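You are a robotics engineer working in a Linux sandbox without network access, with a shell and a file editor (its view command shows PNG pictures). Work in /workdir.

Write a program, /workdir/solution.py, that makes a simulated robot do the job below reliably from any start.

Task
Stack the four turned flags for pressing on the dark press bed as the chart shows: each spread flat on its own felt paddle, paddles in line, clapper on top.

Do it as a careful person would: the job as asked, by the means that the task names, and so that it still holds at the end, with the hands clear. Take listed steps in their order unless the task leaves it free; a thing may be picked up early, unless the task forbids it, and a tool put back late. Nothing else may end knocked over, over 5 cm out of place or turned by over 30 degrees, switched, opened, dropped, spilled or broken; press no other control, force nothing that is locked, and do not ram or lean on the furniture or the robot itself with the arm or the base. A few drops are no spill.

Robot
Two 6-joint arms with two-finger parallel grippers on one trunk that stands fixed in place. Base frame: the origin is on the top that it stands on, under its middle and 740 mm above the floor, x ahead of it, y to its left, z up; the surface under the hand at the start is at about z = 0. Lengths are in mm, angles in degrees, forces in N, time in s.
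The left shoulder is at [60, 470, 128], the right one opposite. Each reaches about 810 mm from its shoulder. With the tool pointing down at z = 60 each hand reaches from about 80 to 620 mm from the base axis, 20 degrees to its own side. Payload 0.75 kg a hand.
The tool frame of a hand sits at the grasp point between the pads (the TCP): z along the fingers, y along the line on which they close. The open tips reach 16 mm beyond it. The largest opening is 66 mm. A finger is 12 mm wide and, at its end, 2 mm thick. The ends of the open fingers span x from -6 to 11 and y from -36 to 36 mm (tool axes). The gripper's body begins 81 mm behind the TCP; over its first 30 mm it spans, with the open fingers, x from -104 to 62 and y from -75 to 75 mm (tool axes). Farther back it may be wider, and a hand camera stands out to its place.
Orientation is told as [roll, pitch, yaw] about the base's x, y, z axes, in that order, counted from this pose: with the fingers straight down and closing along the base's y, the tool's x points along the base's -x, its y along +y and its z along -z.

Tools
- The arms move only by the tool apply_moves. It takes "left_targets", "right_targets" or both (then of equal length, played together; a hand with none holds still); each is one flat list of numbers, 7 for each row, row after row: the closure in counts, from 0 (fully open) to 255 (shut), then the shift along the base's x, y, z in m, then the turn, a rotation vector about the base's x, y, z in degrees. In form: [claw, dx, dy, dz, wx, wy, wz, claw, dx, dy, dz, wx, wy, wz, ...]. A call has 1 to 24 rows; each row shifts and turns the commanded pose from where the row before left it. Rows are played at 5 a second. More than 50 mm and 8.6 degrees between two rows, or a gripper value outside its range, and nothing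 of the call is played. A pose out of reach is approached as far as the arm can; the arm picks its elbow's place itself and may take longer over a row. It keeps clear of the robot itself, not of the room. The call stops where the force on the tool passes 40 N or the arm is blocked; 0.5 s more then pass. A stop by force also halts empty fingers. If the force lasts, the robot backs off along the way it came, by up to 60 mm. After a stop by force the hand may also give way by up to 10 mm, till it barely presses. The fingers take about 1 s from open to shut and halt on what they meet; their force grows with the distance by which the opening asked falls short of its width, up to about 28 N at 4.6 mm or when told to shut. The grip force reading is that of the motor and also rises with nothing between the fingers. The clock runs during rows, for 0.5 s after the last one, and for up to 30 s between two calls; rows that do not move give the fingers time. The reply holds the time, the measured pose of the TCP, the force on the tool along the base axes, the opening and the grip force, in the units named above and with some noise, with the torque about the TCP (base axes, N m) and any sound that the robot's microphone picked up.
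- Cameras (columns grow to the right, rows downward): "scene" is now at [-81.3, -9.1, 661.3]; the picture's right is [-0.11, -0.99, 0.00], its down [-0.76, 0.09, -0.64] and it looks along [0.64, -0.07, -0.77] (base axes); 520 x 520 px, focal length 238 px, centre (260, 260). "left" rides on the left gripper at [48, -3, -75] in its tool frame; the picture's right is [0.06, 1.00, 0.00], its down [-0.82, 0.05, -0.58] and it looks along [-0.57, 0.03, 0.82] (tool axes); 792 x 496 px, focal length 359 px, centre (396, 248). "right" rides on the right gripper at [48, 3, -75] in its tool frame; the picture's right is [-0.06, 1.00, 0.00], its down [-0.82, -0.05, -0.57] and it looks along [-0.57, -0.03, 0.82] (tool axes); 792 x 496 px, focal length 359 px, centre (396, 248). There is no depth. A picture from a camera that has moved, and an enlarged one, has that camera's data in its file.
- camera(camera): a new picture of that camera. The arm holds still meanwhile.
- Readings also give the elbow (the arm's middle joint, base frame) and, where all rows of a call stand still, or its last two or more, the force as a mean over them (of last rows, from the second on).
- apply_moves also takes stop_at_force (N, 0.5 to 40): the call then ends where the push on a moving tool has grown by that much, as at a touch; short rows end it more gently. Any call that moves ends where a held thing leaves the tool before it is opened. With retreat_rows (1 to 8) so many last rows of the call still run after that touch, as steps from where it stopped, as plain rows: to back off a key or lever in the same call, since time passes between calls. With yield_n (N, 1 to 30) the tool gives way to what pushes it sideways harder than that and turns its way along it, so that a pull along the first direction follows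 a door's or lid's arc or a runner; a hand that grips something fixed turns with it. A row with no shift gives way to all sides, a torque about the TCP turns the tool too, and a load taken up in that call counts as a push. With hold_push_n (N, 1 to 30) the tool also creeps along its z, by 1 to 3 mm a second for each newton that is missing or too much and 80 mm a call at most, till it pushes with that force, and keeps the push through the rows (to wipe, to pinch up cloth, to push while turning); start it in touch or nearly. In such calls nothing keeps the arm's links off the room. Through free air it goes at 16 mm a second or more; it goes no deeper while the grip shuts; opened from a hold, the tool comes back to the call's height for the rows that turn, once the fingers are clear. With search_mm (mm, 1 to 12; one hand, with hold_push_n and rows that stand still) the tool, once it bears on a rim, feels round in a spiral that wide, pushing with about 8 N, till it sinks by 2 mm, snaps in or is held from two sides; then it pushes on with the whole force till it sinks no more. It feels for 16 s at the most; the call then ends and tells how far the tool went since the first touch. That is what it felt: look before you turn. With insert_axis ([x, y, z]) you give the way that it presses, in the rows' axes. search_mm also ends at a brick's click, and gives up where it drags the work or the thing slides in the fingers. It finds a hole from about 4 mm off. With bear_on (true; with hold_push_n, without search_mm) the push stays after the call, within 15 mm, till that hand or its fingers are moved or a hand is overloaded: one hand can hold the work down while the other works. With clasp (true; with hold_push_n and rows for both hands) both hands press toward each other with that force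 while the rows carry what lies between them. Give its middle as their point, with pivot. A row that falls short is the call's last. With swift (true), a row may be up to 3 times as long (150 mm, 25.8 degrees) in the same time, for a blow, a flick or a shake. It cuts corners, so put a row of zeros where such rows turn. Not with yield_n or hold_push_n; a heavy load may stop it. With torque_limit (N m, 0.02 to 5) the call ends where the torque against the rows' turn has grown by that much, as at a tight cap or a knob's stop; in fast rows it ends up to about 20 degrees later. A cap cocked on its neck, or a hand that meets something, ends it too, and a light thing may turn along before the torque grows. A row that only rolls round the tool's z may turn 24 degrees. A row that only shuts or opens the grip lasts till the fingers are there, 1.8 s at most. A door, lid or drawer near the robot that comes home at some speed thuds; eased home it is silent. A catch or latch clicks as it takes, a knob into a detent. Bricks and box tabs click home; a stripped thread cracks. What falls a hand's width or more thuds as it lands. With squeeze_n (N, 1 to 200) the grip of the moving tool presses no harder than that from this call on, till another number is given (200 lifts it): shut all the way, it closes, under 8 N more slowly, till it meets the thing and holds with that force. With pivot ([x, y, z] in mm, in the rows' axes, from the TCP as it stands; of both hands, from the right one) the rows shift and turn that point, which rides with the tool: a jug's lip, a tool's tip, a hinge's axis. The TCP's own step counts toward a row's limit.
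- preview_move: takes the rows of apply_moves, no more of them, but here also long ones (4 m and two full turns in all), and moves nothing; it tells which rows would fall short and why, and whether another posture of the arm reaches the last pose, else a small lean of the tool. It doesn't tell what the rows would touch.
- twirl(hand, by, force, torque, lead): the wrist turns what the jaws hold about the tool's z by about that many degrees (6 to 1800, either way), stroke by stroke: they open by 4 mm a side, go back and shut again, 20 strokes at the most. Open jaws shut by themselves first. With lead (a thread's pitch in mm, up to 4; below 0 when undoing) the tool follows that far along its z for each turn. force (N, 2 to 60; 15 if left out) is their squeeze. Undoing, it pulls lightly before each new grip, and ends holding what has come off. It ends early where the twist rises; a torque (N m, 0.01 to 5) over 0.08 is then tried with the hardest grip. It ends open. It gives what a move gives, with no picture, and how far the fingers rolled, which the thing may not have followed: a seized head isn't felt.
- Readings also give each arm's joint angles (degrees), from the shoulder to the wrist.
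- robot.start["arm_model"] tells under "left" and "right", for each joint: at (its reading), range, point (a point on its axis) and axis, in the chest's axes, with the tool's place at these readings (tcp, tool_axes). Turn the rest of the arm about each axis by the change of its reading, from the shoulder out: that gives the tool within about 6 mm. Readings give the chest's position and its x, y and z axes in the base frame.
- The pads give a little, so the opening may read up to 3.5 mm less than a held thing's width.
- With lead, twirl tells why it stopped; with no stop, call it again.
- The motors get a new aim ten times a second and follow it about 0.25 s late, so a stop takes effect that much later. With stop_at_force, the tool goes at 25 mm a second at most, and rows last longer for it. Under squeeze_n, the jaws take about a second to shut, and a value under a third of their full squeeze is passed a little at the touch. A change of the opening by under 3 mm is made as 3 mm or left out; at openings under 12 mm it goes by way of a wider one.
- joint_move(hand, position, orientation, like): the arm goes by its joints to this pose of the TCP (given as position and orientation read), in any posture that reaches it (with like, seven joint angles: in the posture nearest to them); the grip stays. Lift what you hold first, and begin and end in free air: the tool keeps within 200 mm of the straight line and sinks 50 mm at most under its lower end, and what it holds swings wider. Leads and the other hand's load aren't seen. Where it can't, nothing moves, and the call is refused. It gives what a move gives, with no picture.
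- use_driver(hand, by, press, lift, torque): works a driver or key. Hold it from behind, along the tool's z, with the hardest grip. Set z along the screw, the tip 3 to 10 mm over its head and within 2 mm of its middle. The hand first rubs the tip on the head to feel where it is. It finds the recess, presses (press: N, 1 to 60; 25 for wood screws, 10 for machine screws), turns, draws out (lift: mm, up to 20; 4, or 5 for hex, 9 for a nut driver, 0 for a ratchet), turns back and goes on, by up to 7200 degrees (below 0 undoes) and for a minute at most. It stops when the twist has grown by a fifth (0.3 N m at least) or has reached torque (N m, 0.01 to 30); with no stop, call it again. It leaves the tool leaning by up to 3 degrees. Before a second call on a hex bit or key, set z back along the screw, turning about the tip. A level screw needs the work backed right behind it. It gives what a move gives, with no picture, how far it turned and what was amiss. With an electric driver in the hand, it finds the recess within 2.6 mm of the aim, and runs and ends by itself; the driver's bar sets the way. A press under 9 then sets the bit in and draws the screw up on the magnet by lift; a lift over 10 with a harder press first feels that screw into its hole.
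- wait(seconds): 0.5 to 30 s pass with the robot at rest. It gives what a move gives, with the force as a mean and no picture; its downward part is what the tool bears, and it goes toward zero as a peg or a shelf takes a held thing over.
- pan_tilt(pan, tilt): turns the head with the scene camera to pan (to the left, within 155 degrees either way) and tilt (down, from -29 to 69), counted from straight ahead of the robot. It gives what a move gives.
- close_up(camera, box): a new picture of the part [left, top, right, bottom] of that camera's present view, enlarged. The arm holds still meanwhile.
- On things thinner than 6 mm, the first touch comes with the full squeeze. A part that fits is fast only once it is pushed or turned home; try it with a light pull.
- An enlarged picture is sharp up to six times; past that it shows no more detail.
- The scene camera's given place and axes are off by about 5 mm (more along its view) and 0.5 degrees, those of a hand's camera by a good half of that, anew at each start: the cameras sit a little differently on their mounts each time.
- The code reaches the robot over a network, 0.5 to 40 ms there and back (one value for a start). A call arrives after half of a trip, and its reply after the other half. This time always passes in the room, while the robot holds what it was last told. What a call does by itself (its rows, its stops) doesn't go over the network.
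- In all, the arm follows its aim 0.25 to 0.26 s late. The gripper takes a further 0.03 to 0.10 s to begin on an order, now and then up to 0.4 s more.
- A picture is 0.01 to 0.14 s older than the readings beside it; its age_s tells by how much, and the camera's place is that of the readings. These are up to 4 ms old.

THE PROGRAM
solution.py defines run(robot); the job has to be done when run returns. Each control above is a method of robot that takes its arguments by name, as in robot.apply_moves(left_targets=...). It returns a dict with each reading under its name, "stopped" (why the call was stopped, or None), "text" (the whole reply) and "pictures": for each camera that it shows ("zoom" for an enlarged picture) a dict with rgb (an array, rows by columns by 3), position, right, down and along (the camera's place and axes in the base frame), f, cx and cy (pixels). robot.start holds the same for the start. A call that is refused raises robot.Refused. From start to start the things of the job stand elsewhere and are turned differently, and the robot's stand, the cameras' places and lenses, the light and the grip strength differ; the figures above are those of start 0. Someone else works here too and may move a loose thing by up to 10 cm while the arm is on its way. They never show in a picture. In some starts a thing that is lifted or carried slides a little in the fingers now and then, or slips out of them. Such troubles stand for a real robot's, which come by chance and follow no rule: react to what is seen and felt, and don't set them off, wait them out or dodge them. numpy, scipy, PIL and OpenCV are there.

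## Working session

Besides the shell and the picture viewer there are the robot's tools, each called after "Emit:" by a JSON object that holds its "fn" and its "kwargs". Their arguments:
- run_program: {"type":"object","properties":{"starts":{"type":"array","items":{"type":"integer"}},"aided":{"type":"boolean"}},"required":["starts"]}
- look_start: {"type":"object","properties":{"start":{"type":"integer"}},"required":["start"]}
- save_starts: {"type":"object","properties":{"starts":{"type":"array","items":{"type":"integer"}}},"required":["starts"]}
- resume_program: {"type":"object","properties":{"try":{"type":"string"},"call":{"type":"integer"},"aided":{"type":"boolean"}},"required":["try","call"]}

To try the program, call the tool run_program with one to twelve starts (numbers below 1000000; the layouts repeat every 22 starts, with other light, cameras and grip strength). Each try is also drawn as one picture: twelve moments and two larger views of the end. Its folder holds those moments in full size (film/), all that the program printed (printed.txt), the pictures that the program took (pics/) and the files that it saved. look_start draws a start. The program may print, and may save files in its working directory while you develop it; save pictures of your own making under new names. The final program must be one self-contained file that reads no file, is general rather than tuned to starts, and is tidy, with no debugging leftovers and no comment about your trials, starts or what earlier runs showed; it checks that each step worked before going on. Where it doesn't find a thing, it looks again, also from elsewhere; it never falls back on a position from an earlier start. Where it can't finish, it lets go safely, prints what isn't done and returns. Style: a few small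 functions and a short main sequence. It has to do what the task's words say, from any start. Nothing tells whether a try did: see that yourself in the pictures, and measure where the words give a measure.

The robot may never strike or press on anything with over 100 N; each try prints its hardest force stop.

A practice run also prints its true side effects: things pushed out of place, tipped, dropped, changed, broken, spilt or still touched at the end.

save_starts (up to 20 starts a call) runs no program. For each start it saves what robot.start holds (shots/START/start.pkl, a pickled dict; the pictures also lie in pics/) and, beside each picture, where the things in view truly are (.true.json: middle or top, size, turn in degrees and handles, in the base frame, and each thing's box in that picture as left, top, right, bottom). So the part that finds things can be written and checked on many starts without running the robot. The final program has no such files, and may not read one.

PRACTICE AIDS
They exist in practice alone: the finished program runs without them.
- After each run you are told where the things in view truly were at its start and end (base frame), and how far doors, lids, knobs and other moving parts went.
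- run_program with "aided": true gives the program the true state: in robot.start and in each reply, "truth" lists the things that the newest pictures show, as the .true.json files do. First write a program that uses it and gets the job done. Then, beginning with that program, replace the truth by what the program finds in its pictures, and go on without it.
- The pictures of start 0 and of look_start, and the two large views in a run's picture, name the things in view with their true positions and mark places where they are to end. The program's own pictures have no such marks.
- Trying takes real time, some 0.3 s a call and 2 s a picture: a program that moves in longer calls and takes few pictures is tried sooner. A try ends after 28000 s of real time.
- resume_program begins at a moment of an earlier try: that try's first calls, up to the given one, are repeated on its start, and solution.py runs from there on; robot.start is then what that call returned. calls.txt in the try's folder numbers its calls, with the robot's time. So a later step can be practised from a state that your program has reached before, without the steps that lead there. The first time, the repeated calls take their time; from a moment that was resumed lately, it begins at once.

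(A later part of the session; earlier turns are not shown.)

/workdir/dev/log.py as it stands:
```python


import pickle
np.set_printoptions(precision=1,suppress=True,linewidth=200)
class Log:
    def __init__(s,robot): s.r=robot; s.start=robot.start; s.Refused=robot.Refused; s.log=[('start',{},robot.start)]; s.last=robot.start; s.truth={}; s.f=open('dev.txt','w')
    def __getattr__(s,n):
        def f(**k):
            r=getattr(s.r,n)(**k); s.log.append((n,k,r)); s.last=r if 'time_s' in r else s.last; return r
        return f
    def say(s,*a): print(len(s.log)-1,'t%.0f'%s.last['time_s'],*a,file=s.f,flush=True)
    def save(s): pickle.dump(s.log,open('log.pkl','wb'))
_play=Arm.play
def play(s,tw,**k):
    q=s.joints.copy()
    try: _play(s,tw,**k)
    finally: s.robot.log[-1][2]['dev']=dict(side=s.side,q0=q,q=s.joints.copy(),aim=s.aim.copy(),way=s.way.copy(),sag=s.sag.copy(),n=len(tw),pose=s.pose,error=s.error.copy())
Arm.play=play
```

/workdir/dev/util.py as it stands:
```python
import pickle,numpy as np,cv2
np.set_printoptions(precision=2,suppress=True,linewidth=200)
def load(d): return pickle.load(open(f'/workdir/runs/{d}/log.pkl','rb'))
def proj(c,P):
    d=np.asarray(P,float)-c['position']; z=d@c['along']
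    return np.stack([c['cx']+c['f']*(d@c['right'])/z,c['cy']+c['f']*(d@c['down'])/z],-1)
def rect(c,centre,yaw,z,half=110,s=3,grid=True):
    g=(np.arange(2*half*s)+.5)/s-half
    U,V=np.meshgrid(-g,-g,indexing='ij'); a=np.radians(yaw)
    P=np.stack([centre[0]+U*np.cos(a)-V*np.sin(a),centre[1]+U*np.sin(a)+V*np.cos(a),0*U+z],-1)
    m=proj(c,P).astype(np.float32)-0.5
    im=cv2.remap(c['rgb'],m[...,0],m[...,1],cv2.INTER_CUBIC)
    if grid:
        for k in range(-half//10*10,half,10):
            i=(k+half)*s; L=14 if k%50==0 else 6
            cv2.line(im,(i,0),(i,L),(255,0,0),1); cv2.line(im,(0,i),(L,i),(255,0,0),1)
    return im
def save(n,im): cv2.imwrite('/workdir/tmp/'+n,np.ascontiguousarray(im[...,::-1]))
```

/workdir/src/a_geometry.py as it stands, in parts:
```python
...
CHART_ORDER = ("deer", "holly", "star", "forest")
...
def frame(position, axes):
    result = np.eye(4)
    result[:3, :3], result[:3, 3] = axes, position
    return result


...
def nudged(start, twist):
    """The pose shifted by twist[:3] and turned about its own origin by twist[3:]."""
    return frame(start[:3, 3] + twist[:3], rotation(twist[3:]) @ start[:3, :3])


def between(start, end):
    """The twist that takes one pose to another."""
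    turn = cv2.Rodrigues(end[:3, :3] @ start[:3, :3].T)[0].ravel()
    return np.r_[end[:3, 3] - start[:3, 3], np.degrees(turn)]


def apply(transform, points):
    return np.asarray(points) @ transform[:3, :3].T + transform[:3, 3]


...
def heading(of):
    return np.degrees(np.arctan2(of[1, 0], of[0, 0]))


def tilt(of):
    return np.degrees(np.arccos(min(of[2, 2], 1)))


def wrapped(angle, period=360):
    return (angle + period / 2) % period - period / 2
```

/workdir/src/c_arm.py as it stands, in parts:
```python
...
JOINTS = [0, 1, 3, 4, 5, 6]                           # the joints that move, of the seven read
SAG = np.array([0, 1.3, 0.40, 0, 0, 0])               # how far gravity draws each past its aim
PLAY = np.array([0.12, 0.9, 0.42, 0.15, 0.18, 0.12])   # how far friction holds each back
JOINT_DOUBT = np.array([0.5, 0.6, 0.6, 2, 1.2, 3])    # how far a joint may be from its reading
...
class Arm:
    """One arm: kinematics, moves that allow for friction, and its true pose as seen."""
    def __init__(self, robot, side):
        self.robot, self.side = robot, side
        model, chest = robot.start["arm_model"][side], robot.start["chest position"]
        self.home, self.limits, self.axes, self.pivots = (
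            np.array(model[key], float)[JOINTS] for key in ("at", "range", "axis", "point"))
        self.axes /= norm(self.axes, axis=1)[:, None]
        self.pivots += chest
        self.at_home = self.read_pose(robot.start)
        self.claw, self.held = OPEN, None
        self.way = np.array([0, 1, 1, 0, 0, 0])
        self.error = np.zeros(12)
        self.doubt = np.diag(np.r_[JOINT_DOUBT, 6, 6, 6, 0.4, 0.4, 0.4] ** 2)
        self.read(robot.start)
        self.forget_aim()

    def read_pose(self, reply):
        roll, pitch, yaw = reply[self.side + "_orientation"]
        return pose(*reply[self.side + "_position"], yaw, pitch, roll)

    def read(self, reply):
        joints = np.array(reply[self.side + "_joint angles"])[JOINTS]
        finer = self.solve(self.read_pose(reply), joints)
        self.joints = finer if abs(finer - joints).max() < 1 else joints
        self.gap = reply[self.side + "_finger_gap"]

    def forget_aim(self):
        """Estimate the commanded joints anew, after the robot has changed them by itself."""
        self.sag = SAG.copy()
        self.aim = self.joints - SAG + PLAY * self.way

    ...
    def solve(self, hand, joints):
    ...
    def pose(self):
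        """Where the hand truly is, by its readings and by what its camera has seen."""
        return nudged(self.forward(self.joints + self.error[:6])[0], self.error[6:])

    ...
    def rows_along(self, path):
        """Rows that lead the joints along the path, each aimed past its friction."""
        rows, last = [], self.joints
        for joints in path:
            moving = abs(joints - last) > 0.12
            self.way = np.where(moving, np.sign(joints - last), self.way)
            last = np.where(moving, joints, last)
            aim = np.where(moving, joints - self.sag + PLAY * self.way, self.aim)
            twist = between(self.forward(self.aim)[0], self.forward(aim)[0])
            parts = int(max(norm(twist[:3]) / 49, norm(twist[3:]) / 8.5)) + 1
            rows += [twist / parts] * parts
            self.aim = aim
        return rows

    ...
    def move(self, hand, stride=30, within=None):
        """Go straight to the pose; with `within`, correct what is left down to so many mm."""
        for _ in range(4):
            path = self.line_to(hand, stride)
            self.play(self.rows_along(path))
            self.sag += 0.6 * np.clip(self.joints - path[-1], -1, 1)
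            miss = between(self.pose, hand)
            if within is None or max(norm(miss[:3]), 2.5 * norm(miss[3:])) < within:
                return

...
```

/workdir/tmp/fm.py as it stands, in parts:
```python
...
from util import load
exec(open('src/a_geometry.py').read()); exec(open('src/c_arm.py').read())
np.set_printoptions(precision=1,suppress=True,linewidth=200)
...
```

```bash
cd /workdir; python3 - <<'E'
p='src/c_arm.py'; s=open(p).read()
s=s.replace("SAG = np.array([0, 1.3, 0.40, 0, 0, 0]) ","SAG = np.array([0, 1.0, 0.35, 0, 0, 0]) ")
s=s.replace("        self.sag = SAG.copy()\n","")
s=s.replace("joints - self.sag + PLAY","joints - SAG + PLAY")
s=s.replace("self.sag += 0.6 * np.clip(self.joints - path[-1], -1, 1)","self.aim = self.aim + 0.6 * np.clip(self.joints - path[-1], -1.5, 1.5)")
s=s.replace("PLAY = np.array([0.12, 0.9, 0.42,","PLAY = np.array([0.12, 0.8, 0.40,")
open(p,'w').write(s)
E
sed -i 's/sag=s.sag.copy(),//' dev/log.py
cat > src/b_vision.py <<'E'
# ---------------------------------------------------------------- the things

# Colours as (log red/blue, log red/green, log brightness), counted from the table top's.
COLOUR_GAIN = np.array([1.0, 1.5, 0.45])
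COLOURS = {name: COLOUR_GAIN * value for name, value in dict(
    table=(0, 0, 0), board=(-0.62, -0.27, 0), bed=(0.01, 0.11, -0.38), wood=(0, 0, 0.15),
    felt=(-0.42, -0.15, -0.25), clapper=(0.21, 0.12, -0.3), deer=(-0.05, -0.07, -0.45),
    holly=(0.7, 0.92, -0.81), star=(-0.29, -0.13, 0.21), forest=(-0.23, -0.13, -1.1)).items()}
FLAG_CORNERS = np.array([[33.3, -38, 0], [33.3, 38, 0], [-66.7, 0, 0]])


class Shape:
    """Outline and bulk of one kind of thing, in a frame at the middle of its underside.

    edges: (start, end, height seen from outside, from inside, colour inside, outside or None)
    boxes: (least x, greatest x, half width, height, colour on top)
    """

    def __init__(self, edges, boxes, yaws):
        self.edges, self.boxes, self.yaws = edges, boxes, yaws
        self.lines = []
        for start, end, *_ in edges:
            along = np.subtract(end, start)
            points = np.linspace(start, end, int(norm(along) / 4) + 1)
            self.lines.append((np.c_[points, np.zeros(len(points))],
                               np.array([along[1], -along[0], 0]) / norm(along)))


def sides(back, front, half, trim, which, *looks):
    """Edges of a rectangle, short of its corners: front, left, back, right."""
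    ends = {"f": ((front, trim - half), (front, half - trim)), "l": ((front - trim, half), (back + trim, half)),
            "b": ((back, half - trim), (back, trim - half)), "r": ((back + trim, -half), (front - trim, -half))}
    return [(*ends[side], *looks) for side in which]


def flag_shape(colour):
    corners = FLAG_CORNERS[:, :2]
    return Shape([(0.95 * a + 0.05 * b, 0.05 * a + 0.95 * b, 1, 1, colour, None)
                  for a, b in zip(corners, np.roll(corners, -1, 0))], [], range(0, 360, 5))


SHAPES = {
    "board": Shape(sides(-160, 160, 380, 5, "flbr", 12, 12, "board", None),
                   [(-160, 160, 380, 12, "board")], range(-12, 13)),
    "bed": Shape(sides(-94.5, 94.5, 94.5, 8, "flbr", 1.5, 22.5, "bed", None),
                 [(-95, 95, 95, 24, "bed")], range(-45, 45, 3)),
    "paddle": Shape(sides(-66, 66, 42.5, 5, "lr", 13, 10.7, "felt", "wood")
                    + sides(-66, 66, 42.5, 5, "fb", 10.7, 10.7, "felt", "wood")
                    + sides(-67.5, 67.5, 50, 8, "lr", 0, 13, "wood", None)
                    + sides(-103.5, -67.5, 15, 5, "lbr", 0, 10, "wood", None),
                    [(-67.5, 67.5, 50, 13, "felt"), (-103.5, -67.5, 15, 10, "wood")], range(0, 360, 5)),
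    "clapper": Shape(sides(-51, 51, 46, 8, "flbr", 2, 27, "clapper", None),
                     [(-52, 52, 47, 30, "clapper"), (-42, 42, 13, 56, "clapper")], range(0, 180, 5)),
    **{name: flag_shape(name) for name in CHART_ORDER}}

# How far a pose may be wrong, as a twist.
KNOWN = np.array([1.5, 1.5, 0.5, 0.3, 0.3, 0.8])
FLAT = np.array([5, 5, 0.5, 0.3, 0.3, 4])
FREE = np.array([5, 5, 4, 4, 4, 4])


class Thing:
    def __init__(self, kind, where):
        self.kind, self.shape, self.pose = kind, SHAPES[kind], where
        self.matched = self.shown = 0

    @property
    def place(self):
        return self.pose[:3, 3]

    @property
    def confirmed(self):
        """Whether the last picture showed its outline where it was expected."""
        return self.matched >= max(10, 0.55 * self.shown)

    def distance(self, points):
        """How far outside its footprint the points lie, for each of its boxes."""
        x, y, _ = np.moveaxis(apply(inv(self.pose), points), -1, 0)
        return [np.maximum(np.maximum(back - x, x - front), abs(y) - half)
                for back, front, half, *_ in self.shape.boxes]

    def hides(self, eye, points):
        eye, points = apply(inv(self.pose), eye), apply(inv(self.pose), points)
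        hidden, ray = np.zeros(points.shape[:-1], bool), points - eye + 1e-6
        for back, front, half, height, _ in self.shape.boxes:
            one = (np.array([back - 1, -half - 1, 1]) - eye) / ray
            other = (np.array([front + 1, half + 1, height]) - eye) / ray
            hidden |= np.minimum(one, other).max(-1) < np.maximum(one, other).min(-1).clip(max=0.97)
        return hidden


def ground(things, points, below=np.inf, margin=0):
    """Height and colour of the top surface at the points, of things that stand below a height."""
    height = np.zeros(np.shape(points)[:-1])
    colour = np.zeros(np.shape(points))
    for thing in things:
        if thing.place[2] < below:
            for box, distance in zip(thing.shape.boxes, thing.distance(points)):
                over = (distance < margin) & (thing.place[2] + box[3] > height)
                height = np.where(over, thing.place[2] + box[3], height)
                colour = np.where(over[..., None], COLOURS[box[4]], colour)
    return height, colour


# ---------------------------------------------------------------- pictures

class View:
    """A picture, taken by a camera that is mounted on some carrier."""

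    def __init__(self, picture, carrier, mount):
        self.carrier, self.mount = carrier, mount
        self.focus, self.centre = picture["f"], np.array([picture["cx"], picture["cy"]]) - 0.5
        logs = np.log(cv2.GaussianBlur(picture["rgb"].astype(np.float32), (0, 0), 1) + 12)
        red, green, blue = np.moveaxis(logs, -1, 0)
        self.colours = (np.dstack([red - blue, red - green, logs.mean(2)]) * COLOUR_GAIN).astype(np.float32)
        self.clear = np.pad(np.ones(np.subtract(red.shape, 6), np.float32), 3)

    @property
    def camera(self):
        return self.carrier @ self.mount

    @property
    def eye(self):
        return self.camera[:3, 3]

    def project(self, points):
        local = apply(inv(self.camera), points)
        return self.centre + self.focus * local[..., :2] / np.maximum(local[..., 2:], 1)

    def mask(self, points):
        outline = cv2.convexHull(self.project(points).astype(np.int32))
        cv2.fillConvexPoly(self.clear, outline, 0)
        cv2.polylines(self.clear, [outline], True, 0, 12)

    def shows(self, points, things):
        shown = sample(self.clear, self.project(points)) > 0.99
        for thing in things:
            shown &= ~thing.hides(self.eye, points)
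        return shown


def camera_pose(picture):
    axes = np.c_[picture["right"], picture["down"], picture["along"]]
    left, _, right = np.linalg.svd(axes)
    return frame(picture["position"], left @ right)


def sample(image, pixels):
    grid = np.atleast_2d(pixels[..., 0]).astype(np.float32), np.atleast_2d(pixels[..., 1]).astype(np.float32)
    return cv2.remap(image, *grid, cv2.INTER_LINEAR).reshape(pixels.shape[:-1] + image.shape[2:])


def unit(vectors):
    return vectors / (norm(vectors, axis=-1, keepdims=True) + 1e-9)


def outline(view, thing, things):
    """Points of a thing's edges that the view shows: places, outward normals, colour steps."""
    parts = []
    for (points, normal), (_, _, low, high, inside, outside) in zip(thing.shape.lines, thing.shape.edges):
        points, normal = apply(thing.pose, points), thing.pose[:3, :3] @ normal
        points = points + thing.pose[:3, 2] * (low if (view.eye - points[0]) @ normal > 0 else high)
        beyond = COLOURS[outside] if outside else ground(things, points + 2 * normal, thing.place[2] - 7)[1]
        parts.append(np.c_[points, np.broadcast_to(normal, points.shape),
                           np.broadcast_to(COLOURS[inside] - beyond, points.shape)])
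    parts = np.vstack(parts)
    return parts[view.shows(parts[:, :3], [other for other in things if other is not thing])]


def edge_offsets(view, pixels, across, steps, reach):
    """How many pixels along `across` each expected colour step is found; nan if it is not."""
    span = np.arange(-int(reach.max()) - 3, int(reach.max()) + 4)
    lines = pixels[:, None] + span[:, None] * across[:, None]
    level = np.einsum("ijk,ik->ij", sample(view.colours, lines), unit(steps))
    level[sample(view.clear, lines) < 0.99] = np.nan
    drop = (level[:, :-4] + level[:, 1:-3] - level[:, 3:-1] - level[:, 4:]) / 2
    before, peak, after, span = drop[:, :-2], drop[:, 1:-1], drop[:, 2:], span[3:-3]
    plain = 0.35 * norm(steps, axis=1, keepdims=True).clip(0.2)
    found = (peak > 0.3 * plain) & (peak >= before) & (peak > after) & (abs(span) <= reach[:, None])
    merit = np.where(found, np.minimum(peak / plain, 1 + peak / plain / 10) * (1.5 - abs(span) / reach[:, None] / 2), 0)
    best = np.arange(len(pixels)), merit.argmax(1)
    shift = 0.5 * (before - after)[best] / np.minimum((before - 2 * peak + after)[best], -1e-6)
    return np.where(found[best], span[best[1]] + shift, np.nan)


def fit(view, things, slack, camera_doubt):
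    """Fit the view's carrier and the things in `slack` to the edges in the picture.

    Returns the carrier's correction, what doubt remains about it, and the things' fitted poses.
    """
    doubt = np.diag(np.r_[np.zeros(6), np.ravel(list(slack.values()))] ** 2)
    doubt[:6, :6] = camera_doubt
    prior, change = inv(doubt), np.zeros(len(doubt))
    carrier, copies = view.carrier, {thing: Thing(thing.kind, thing.pose) for thing in slack}
    scene = [copies.get(thing, thing) for thing in things]
    certainty = prior
    for spread in (2.5, 2, 1.3, 0.8, 0.4, 0.2, 0.1):
        outlines = [outline(view, copy, scene) for copy in copies.values()]
        owner = np.repeat(np.arange(len(outlines)), [len(part) for part in outlines])
        points, normals, steps = np.hsplit(np.vstack(outlines), 3)
        if not len(points):
            owner = close = np.zeros(0, int)
            break
        pixels = view.project(points)
        slope = np.stack([view.project(points + step) - pixels for step in np.eye(3)], -1)
        along = np.einsum("ijk,ik->ij", slope, np.cross(normals, (0, 0, 1)))
        across = unit(along[:, ::-1] * (1, -1))
        across *= np.sign(np.einsum("ijk,ik,ij->i", slope, normals, across))[:, None]
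        pull = np.einsum("ij,ijk->ik", across, slope)
        rows = np.zeros((len(points), len(slack) + 1, 6))
        middles = np.array([copy.place for copy in copies.values()])[owner]
        rows[:, 0] = -np.c_[pull, np.radians(np.cross(points - view.carrier[:3, 3], pull))]
        rows[np.arange(len(points)), owner + 1] = np.c_[pull, np.radians(np.cross(points - middles, pull))]
        rows = rows.reshape(len(points), -1)
        reach = (spread * np.sqrt((rows @ doubt * rows).sum(1))).clip(3, 60)
        offsets = edge_offsets(view, pixels, across, steps, reach)
        found, offsets, step = ~np.isnan(offsets), np.nan_to_num(offsets), np.zeros(len(doubt))
        for _ in range(4):
            weights = 0.25 * found / (1 + (4 * (offsets - rows @ step) / reach) ** 2)
            certainty = rows.T * weights @ rows + prior
            step = np.linalg.solve(certainty, rows.T @ (weights * offsets) - prior @ change)
        close = found & (abs(offsets - rows @ step) < norm(pull, axis=1).clip(1.3))
        change += step
        view.carrier = nudged(carrier, change[:6])
        for (thing, copy), twist in zip(copies.items(), change[6:].reshape(-1, 6)):
            copy.pose = nudged(thing.pose, twist)
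    for index, thing in enumerate(slack):
        thing.matched, thing.shown = close[owner == index].sum(), (owner == index).sum()
    return change[:6], inv(certainty)[:6, :6], {thing: copy.pose for thing, copy in copies.items()}


def candidates(view, things, kind, height, area, count):
    """The poses in an area at which the outline of a kind of thing fits the view best."""
    shape, pitch = SHAPES[kind], 2.5
    pad = int(max(abs(points).max() for points, _ in shape.lines) * 1.5 / pitch)
    xs, ys = np.arange(*area[:2], pitch), np.arange(*area[2:], pitch)
    floor = np.dstack([*np.meshgrid(xs, ys, indexing="ij"), np.full((len(xs), len(ys)), height)])
    beneath, toward = ground(things, floor, height - 7)[1], (view.eye - floor).astype(np.float32)

    def slopes(level, inside, outside):
        points = floor + (0, 0, level)
        colours = cv2.GaussianBlur(sample(view.colours, view.project(points)), (0, 0), 0.9)
        step = unit(COLOURS[inside] - (COLOURS[outside] if outside else beneath))
        slope = np.array([(part * step).sum(-1) for part in np.gradient(-colours, axis=(0, 1))])
        shown = cv2.erode(view.shows(points, things).astype(np.float32), np.ones((3, 3)))
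        return np.float32([*slope / np.sqrt((slope ** 2).sum(0) + 0.025 ** 2), shown])

    layers = {key: slopes(*key) for key in {(level, *edge[4:]) for edge in shape.edges for level in edge[2:4]}}
    best, best_yaw = np.zeros((2, *floor.shape[:2]), np.float32)
    for yaw in shape.yaws:
        score, turned = np.zeros_like(best), pose(yaw=yaw)
        for (points, normal), (_, _, low, high, *colours) in zip(shape.lines, shape.edges):
            normal = np.float32(apply(turned, normal))
            x, y, shown = np.where(toward @ normal > 0, layers[low, *colours], layers[high, *colours])
            merit = np.pad(shown * ((x * normal[0] + y * normal[1]).clip(0) ** 3 - 0.3), pad)
            for i, j in np.round(apply(turned, points[::2])[:, :2] / pitch).astype(int) + pad:
                score += merit[i:i + len(xs), j:j + len(ys)]
        best_yaw[score > best] = yaw
        best = np.maximum(best, score)
    poses = []
    for _ in range(count):
        i, j = np.unravel_index(best.argmax(), best.shape)
        if best[i, j] > 2:
            poses.append(pose(xs[i], ys[j], height, best_yaw[i, j]))
        cv2.circle(best, (int(j), int(i)), 16, 0, -1)
    return poses


E
cat > tmp/v1.py <<'E'
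import sys,time,glob; sys.path.insert(0,'/workdir/dev')
from util import load,save
for f in ('a_geometry','b_vision','c_arm'): exec(open(f'/workdir/src/{f}.py').read())
np.set_printoptions(precision=1,suppress=True,linewidth=200)
def truth(L,upto=None):
    T={}
    for n,k,r in L[:upto]:
        for t in r.get('truth',[]):
            c=np.array(t['centre'],float); nm=t['name']
            if 'paddle' in nm: T[nm,round(c[1]/10)]=Thing('paddle',pose(c[0],c[1],c[2]-7,t['yaw']+90)@pose(18))
            elif 'bed' in nm: T[nm]=Thing('bed',pose(c[0],c[1],c[2]-12,t['yaw']))
            elif 'board' in nm: T[nm]=Thing('board',pose(c[0],c[1],0,t['yaw']+90))
            elif 'clapper' in nm: T[nm]=Thing('clapper',pose(c[0],c[1],c[2]-28,t['yaw']+90))
            elif 'flag' in nm:
                C=np.array(t['own_corners'][:3]); m=C.mean(0); d=m-C[2]; T[nm]=Thing(nm.split()[1],pose(m[0],m[1],0,np.degrees(np.arctan2(d[1],d[0]))))
    return list(T.values())
def mosaic(L):
    Z=[r['pictures']['zoom'] for n,k,r in L if n=='close_up'][:3]
    return dict(Z[0],rgb=np.hstack([z['rgb'] for z in Z]))
def draw(view,rgb,things):
    im=rgb.copy()
    for t in things:
        for u,v in view.project(outline(view,t,things)[:,:3]): cv2.circle(im,(int(u*8),int(v*8)),9,(255,0,255) if t.confirmed else (255,0,0),-1,cv2.LINE_AA,3)
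    return im
SYM=dict(bed=90,clapper=180,board=180)
def cmp(t,T):
    o=min([o for o in T if o.kind==t.kind],key=lambda o:norm(o.place-t.place)); return np.r_[t.place-o.place,wrapped(heading(t.pose)-heading(o.pose),SYM.get(t.kind,360)),tilt(t.pose)]
RUNS=['012_start0']+['013_start%d'%i for i in (1,4,9,12,14,16,19)]
if __name__=='__main__':
  ims=[]; C={}
  for run in RUNS:
    L=load(run); T=truth(L); pic=mosaic(L); v=View(pic,camera_pose(pic),np.eye(4))
    t0=time.time(); x,P,poses=fit(v,T,{t:np.array([.5,.5,.3,.2,.2,.4]) if t.kind!='clapper' else FLAT for t in T},np.diag([5,5,5,.5,.5,.5])**2)
    print(run,x,'%.2fs'%(time.time()-t0),' '.join('%s %d/%d'%(t.kind[:3],t.matched,t.shown) for t in T),[between(t.pose,poses[t]) for t in T if t.kind=='clapper'])
    for t in T: t.pose=poses[t]
    ims.append(draw(v,pic['rgb'],T)[60:440])
    def col(P,O=[]):
        P=P[v.shows(P,O)]; return sample(v.colours,v.project(P))/COLOUR_GAIN if len(P)>20 else np.full((1,3),np.nan)
    G=np.array([[a,b,0] for a in np.linspace(-1,1,15) for b in np.linspace(-1,1,15)])
    ref=np.median(col(G*[20,300,0]+[130,0,0]),0)
    for t in T:
        O=[o for o in T if o is not t]
        parts={'board':[('board',G*[140,360,0]+[0,0,12])],'bed':[('bed',G*85+[0,0,24])],'paddle':[('felt',G*35+[0,0,11]),('wood',G*10+[-85,0,10])],'clapper':[('clapper',G*40+[0,0,30])]}.get(t.kind,[(t.kind,np.random.dirichlet([1,1,1],300)@FLAG_CORNERS*.9)])
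        for nm,P in parts:
            c=col(apply(t.pose,P),O)-ref; C.setdefault(nm,[]).append(np.r_[np.median(c,0),np.percentile(c[:,2],[20,90])])
  np.set_printoptions(precision=2)
  for k,a in C.items(): print('%-8s'%k,np.nanmedian(a,0),np.nanmin(a,0),np.nanmax(a,0))
  save('a.png',np.vstack([ims[i] for i in (1,3,4,6)]))
E
python3 tmp/v1.py
```

```text
012_start0 [ 4.9 -5.2 -9.3 -0.3 -0.2  0.1] 0.13s pad 152/180 pad 159/180 pad 164/180 pad 156/180 dee 65/68 hol 28/29 sta 7/7 for 55/68 cla 84/84 bed 63/176 boa 445/451 [array([ 0.5, -0.4,  0.1, -0. , -0.1,  0.5])]
013_start1 [-1.8 -6.9 -6.3  0.1 -0.8  0.4] 0.12s pad 156/180 pad 160/180 pad 161/180 pad 169/180 dee 65/68 hol 40/42 for 57/68 cla 82/84 bed 106/176 boa 377/451 sta 0/0 [array([ 0.7, -0. ,  0.1, -0. , -0.1, -0.1])]
013_start4 [-0.6 -2.2 -9.   0.1  0.2 -0.1] 0.13s pad 151/180 pad 160/180 pad 158/180 pad 36/180 dee 63/68 hol 65/68 sta 12/13 for 55/68 cla 84/84 bed 121/176 boa 403/472 [array([-0.3,  0.1,  0.1, -0. , -0.1, -0.1])]
013_start9 [-6.4 -1.1 -5.2 -0.2  0.1  0.4] 0.13s pad 158/180 pad 159/180 pad 159/180 pad 159/180 dee 64/68 hol 66/68 sta 63/68 for 60/68 cla 74/84 bed 174/176 boa 441/465 [array([ 0.9, -0. ,  0.2,  0. , -0.1,  0.3])]
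013_start12 [-1.4 -6.  -6.3 -0.1 -0.1 -0.5] 0.15s pad 160/180 pad 163/180 pad 161/180 pad 166/180 dee 65/68 hol 65/68 sta 63/68 for 54/68 cla 78/84 bed 88/176 boa 434/456 [array([ 1.2, -0.2,  0.1, -0. , -0.1, -0.1])]
013_start14 [-3.   2.2 -1.4  0.8 -0.4  0.2] 0.13s pad 152/180 pad 120/173 pad 160/180 pad 153/180 dee 65/68 hol 59/61 sta 63/68 for 55/68 cla 78/84 bed 150/176 boa 426/488 [array([ 0.4,  0.2,  0.1, -0. , -0. , -0.4])]
013_start16 [-7.8  2.1 -0.4  0.4  0.3  0.1] 0.13s pad 125/180 pad 142/180 pad 151/180 pad 29/180 dee 60/68 hol 65/68 sta 14/14 for 47/68 cla 68/84 bed 118/176 boa 426/454 [array([ 0.6, -0.4,  0.1, -0. , -0.1, -0.2])]
013_start19 [-3.7 -3.5 -1.1  0.2 -0.2  0.3] 0.13s pad 159/180 pad 138/180 pad 161/180 pad 163/180 dee 63/68 hol 45/61 sta 28/29 for 54/68 cla 84/84 bed 100/176 boa 396/450 [array([ 0.9,  0.3,  0.1, -0. , -0.1, -0.1])]
felt     [-0.42 -0.15 -0.24 -0.26 -0.22] [-0.45 -0.17 -0.32 -0.34 -0.29] [-0.28 -0.02 -0.19 -0.21 -0.17]
wood     [-0.02 -0.02  0.08  0.06  0.1 ] [-0.16 -0.07 -0.19 -0.2  -0.18] [0.13 0.07 0.15 0.15 0.16]
deer     [-0.07 -0.07 -0.47 -0.97 -0.18] [-0.11 -0.08 -0.54 -1.07 -0.2 ] [ 0.05  0.05 -0.43 -0.92 -0.13]
holly    [ 0.75  1.03 -0.84 -0.87 -0.72] [ 0.74  1.02 -1.02 -1.26 -0.88] [ 0.87  1.15 -0.79 -0.83 -0.67]
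star     [-0.27 -0.11  0.23  0.18  0.24] [-0.31 -0.15  0.08 -0.01  0.09] [-0.24 -0.01  0.25  0.19  0.27]
forest   [-0.25 -0.19 -0.85 -1.24  0.13] [-0.26 -0.22 -0.92 -1.27  0.06] [-0.22 -0.07 -0.7  -1.17  0.16]
clapper  [ 0.23  0.12 -0.24 -0.6  -0.14] [ 0.18  0.11 -0.29 -0.76 -0.17] [ 0.32  0.24 -0.21 -0.4  -0.09]
bed      [ 0.04  0.12 -0.39 -0.44 -0.33] [ 0.03  0.11 -0.43 -0.5  -0.35] [ 0.17  0.25 -0.37 -0.42 -0.31]
board    [-0.59 -0.26 -0.04 -0.24  0.04] [-0.6  -0.27 -0.08 -0.27  0.02] [-0.39 -0.13 -0.02 -0.21  0.06]
```

View /workdir/tmp/a.png

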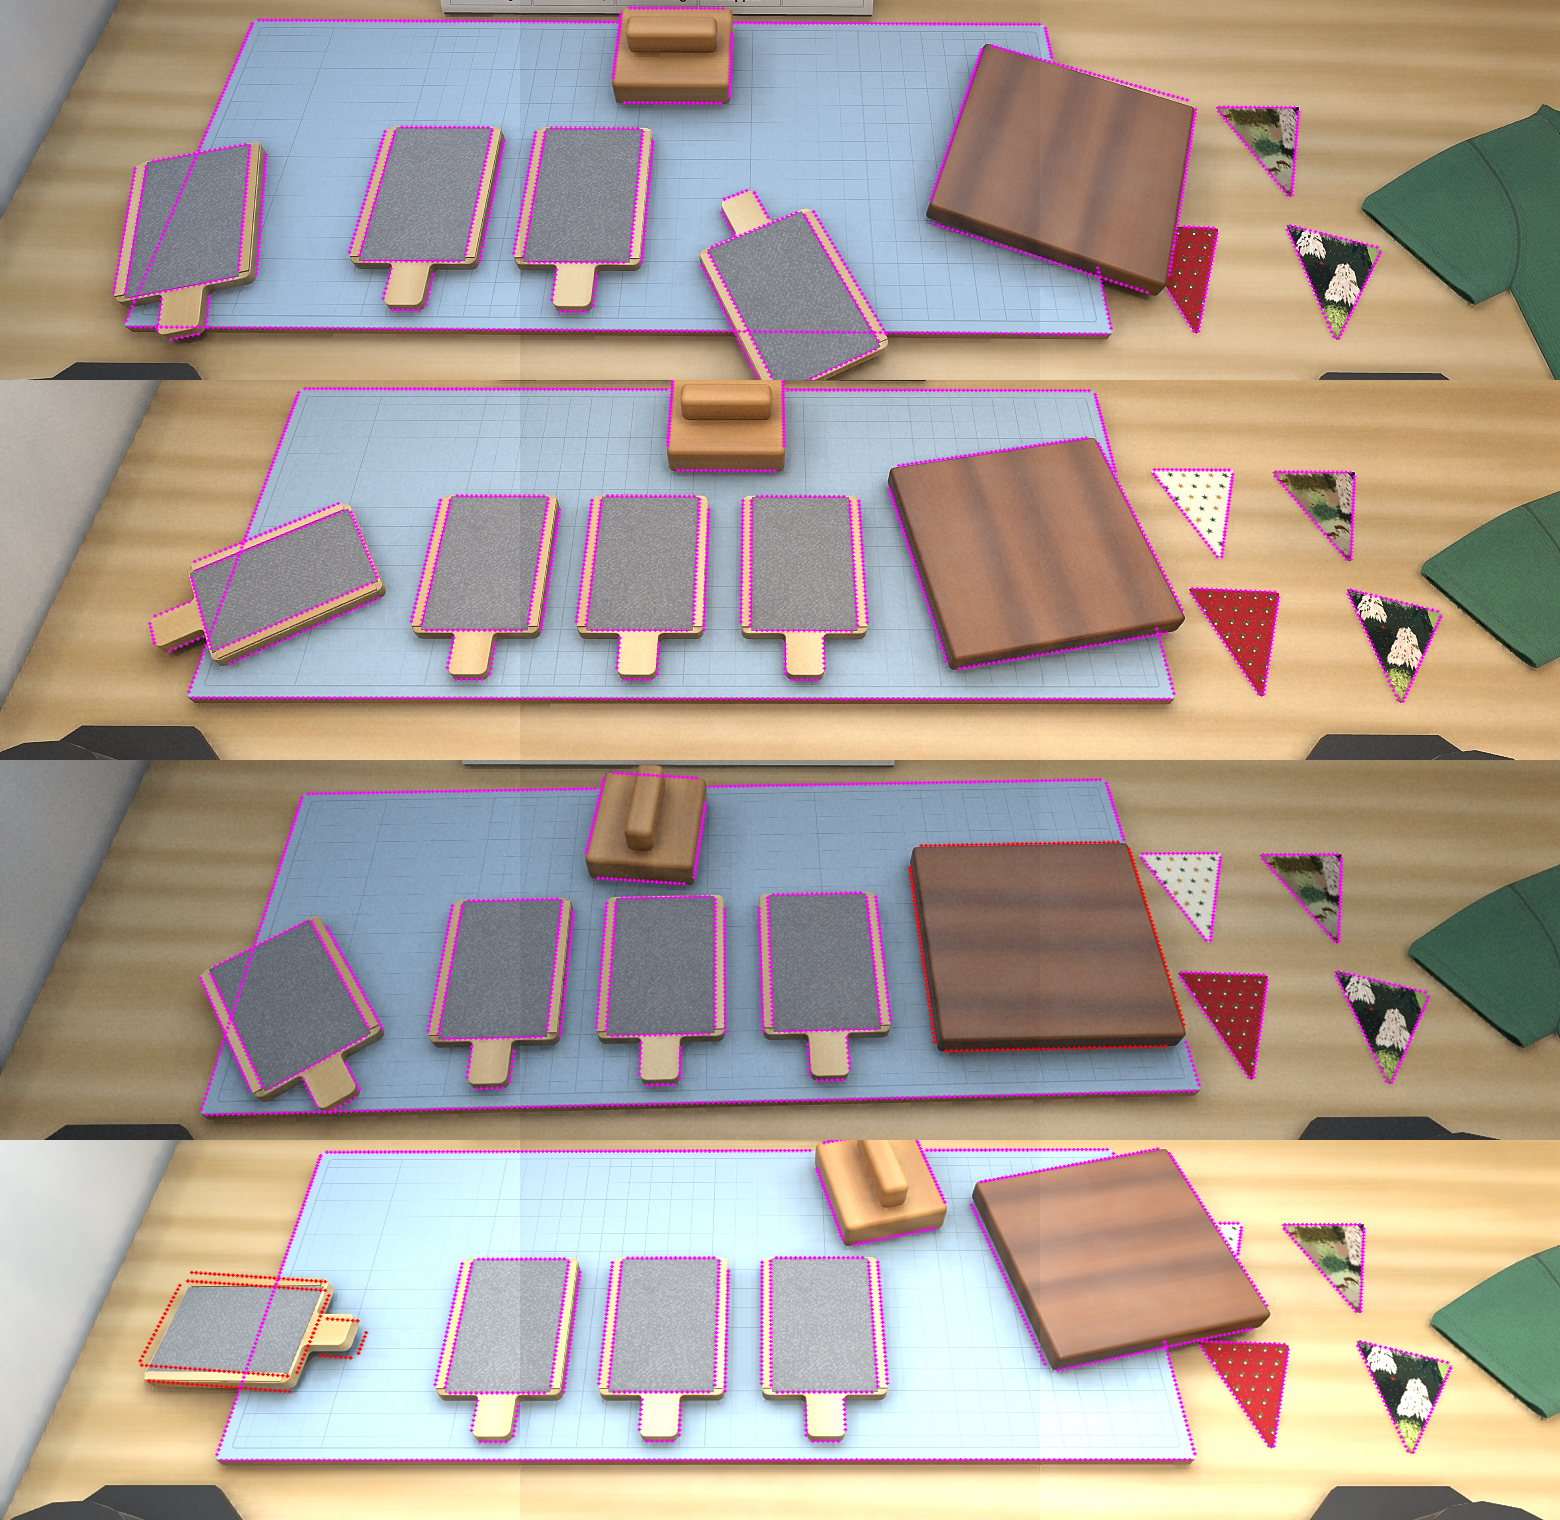

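```bash
cd /workdir; python3 - <<'E'
p='src/b_vision.py'; s=open(p).read()
s=s.replace("""            hidden |= np.minimum(one, other).max(-1) < np.maximum(one, other).min(-1).clip(max=0.97)
""","""            hidden |= np.minimum(one, other).max(-1) < np.minimum(np.maximum(one, other).min(-1), short)
""")
s=s.replace("""        for back, front, half, height, _ in self.shape.boxes:
            one =""","""        short = 1 - 6 / norm(ray, axis=-1)
        for back, front, half, height, _ in self.shape.boxes:
            one =""")
s=s.replace("board=(-0.62, -0.27, 0), bed=(0.01, 0.11, -0.38), wood=(0, 0, 0.15),","board=(-0.6, -0.26, -0.04), bed=(0.04, 0.12, -0.4), wood=(0, 0, 0.15),")
s=s.replace("clapper=(0.21, 0.12, -0.3), deer=(-0.05, -0.07, -0.45),","clapper=(0.23, 0.12, -0.3), deer=(-0.07, -0.07, -0.47),")
s=s.replace("holly=(0.7, 0.92, -0.81), star=(-0.29, -0.13, 0.21), forest=(-0.23, -0.13, -1.1)","holly=(0.75, 1, -0.84), star=(-0.27, -0.11, 0.23), forest=(-0.25, -0.19, -0.85)")
open(p,'w').write(s)
E
cat > tmp/v2.py <<'E'
exec(open('/workdir/tmp/v1.py').read().split("if __name__")[0])
import pickle
def tips(pic,mount):
    v=View(pic,np.eye(4),mount); bright=cv2.GaussianBlur(pic['rgb'],(0,0),.8).max(2)
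    out=[]
    for side in (-1,1):
        u,w=v.project(np.array([-6,side*33,-16.])).astype(int)
        win=bright[w-35:w+60,u-45:u+45]
        dark=(win<0.45*np.percentile(win,85)).astype(np.uint8)
        n,lab=cv2.connectedComponents(cv2.morphologyEx(dark,cv2.MORPH_OPEN,np.ones((2,2))))
        big=np.bincount(lab[lab>0]).argmax(); ys,xs=np.nonzero(lab==big); k=(ys+.5*side*xs).argmin()
        out.append((u-45+xs[k],w-35+ys[k]))
    a,b=(np.c_[(np.array(out)-v.centre)/v.focus,[1,1]])@mount[:3,:3].T
    da,db=np.linalg.lstsq(np.c_[-a,b],[0,66,0],rcond=None)[0]
    return mount[:3,3]+(da*a+db*b)/2,out
R=[]
for i in list(range(20))+list(range(22,42)):
    class Rb: start=pickle.load(open(f'/workdir/shots/{i}/start.pkl','rb'))
    for side in ('left','right'):
        A=Arm(Rb,side); pic=Rb.start['pictures'][side]; M=inv(A.read_pose(Rb.start))@camera_pose(pic)
        R.append(tips(pic,M)[0])
R=np.array(R); print(np.median(R,0),R.std(0),np.percentile(R,[2,16,84,98],axis=0))
for run in RUNS[:5]:
    L=load(run)
    class Rb: start=L[0][2]
    A=Arm(Rb,'right'); M=inv(A.read_pose(Rb.start))@camera_pose(Rb.start['pictures']['right'])
    print(run,[tips(r['pictures']['right'],M)[0] for n,k,r in L if 'right' in r.get('pictures',{})])
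E
python3 tmp/v2.py
```

```text
[ -8.4   0.1 -14.2] [2.8 2.2 3.9] [[-13.   -3.5 -22. ]
 [-10.6  -1.6 -17.5]
 [ -5.9   2.1 -12.4]
 [ -1.9   6.3  -9.9]]
012_start0 [array([ -2.4,   0.6, -14.5]), array([ -2. ,   0.6, -15.3]), array([  8.3,   6.7, -30.3]), array([ -2.4,   0.6, -14.5]), array([ -1.6,   0.8, -16.1])]
013_start1 [array([ -3.1,   2. , -16.8]), array([ -3.1,   2. , -16.8]), array([ -3.1,   2. , -16.8]), array([ -3.2,   2. , -16.8]), array([ -3.1,   2. , -16.8])]
013_start4 [array([ -6.1,   1.5, -14.1]), array([ -6.4,   1.4, -13.9]), array([ -6.3,   1.4, -13.8]), array([ -6.5,   1.7, -13.9]), array([ -6.3,   1.4, -13.8])]
013_start9 [array([ -7.3,   0.8, -19.2]), array([ -6.7,   0.8, -19.9]), array([ -6.9,   0.8, -20. ]), array([ -6.9,   0.8, -20. ]), array([  4.2,  -7.1, -41.5])]
013_start12 [array([ -5.8,   1. , -19. ]), array([ -5.6,   0.8, -19.3]), array([ -5.6,   0.8, -19.3]), array([ -5.8,   1. , -19. ]), array([-10.7,  -1.6, -12.2])]
```

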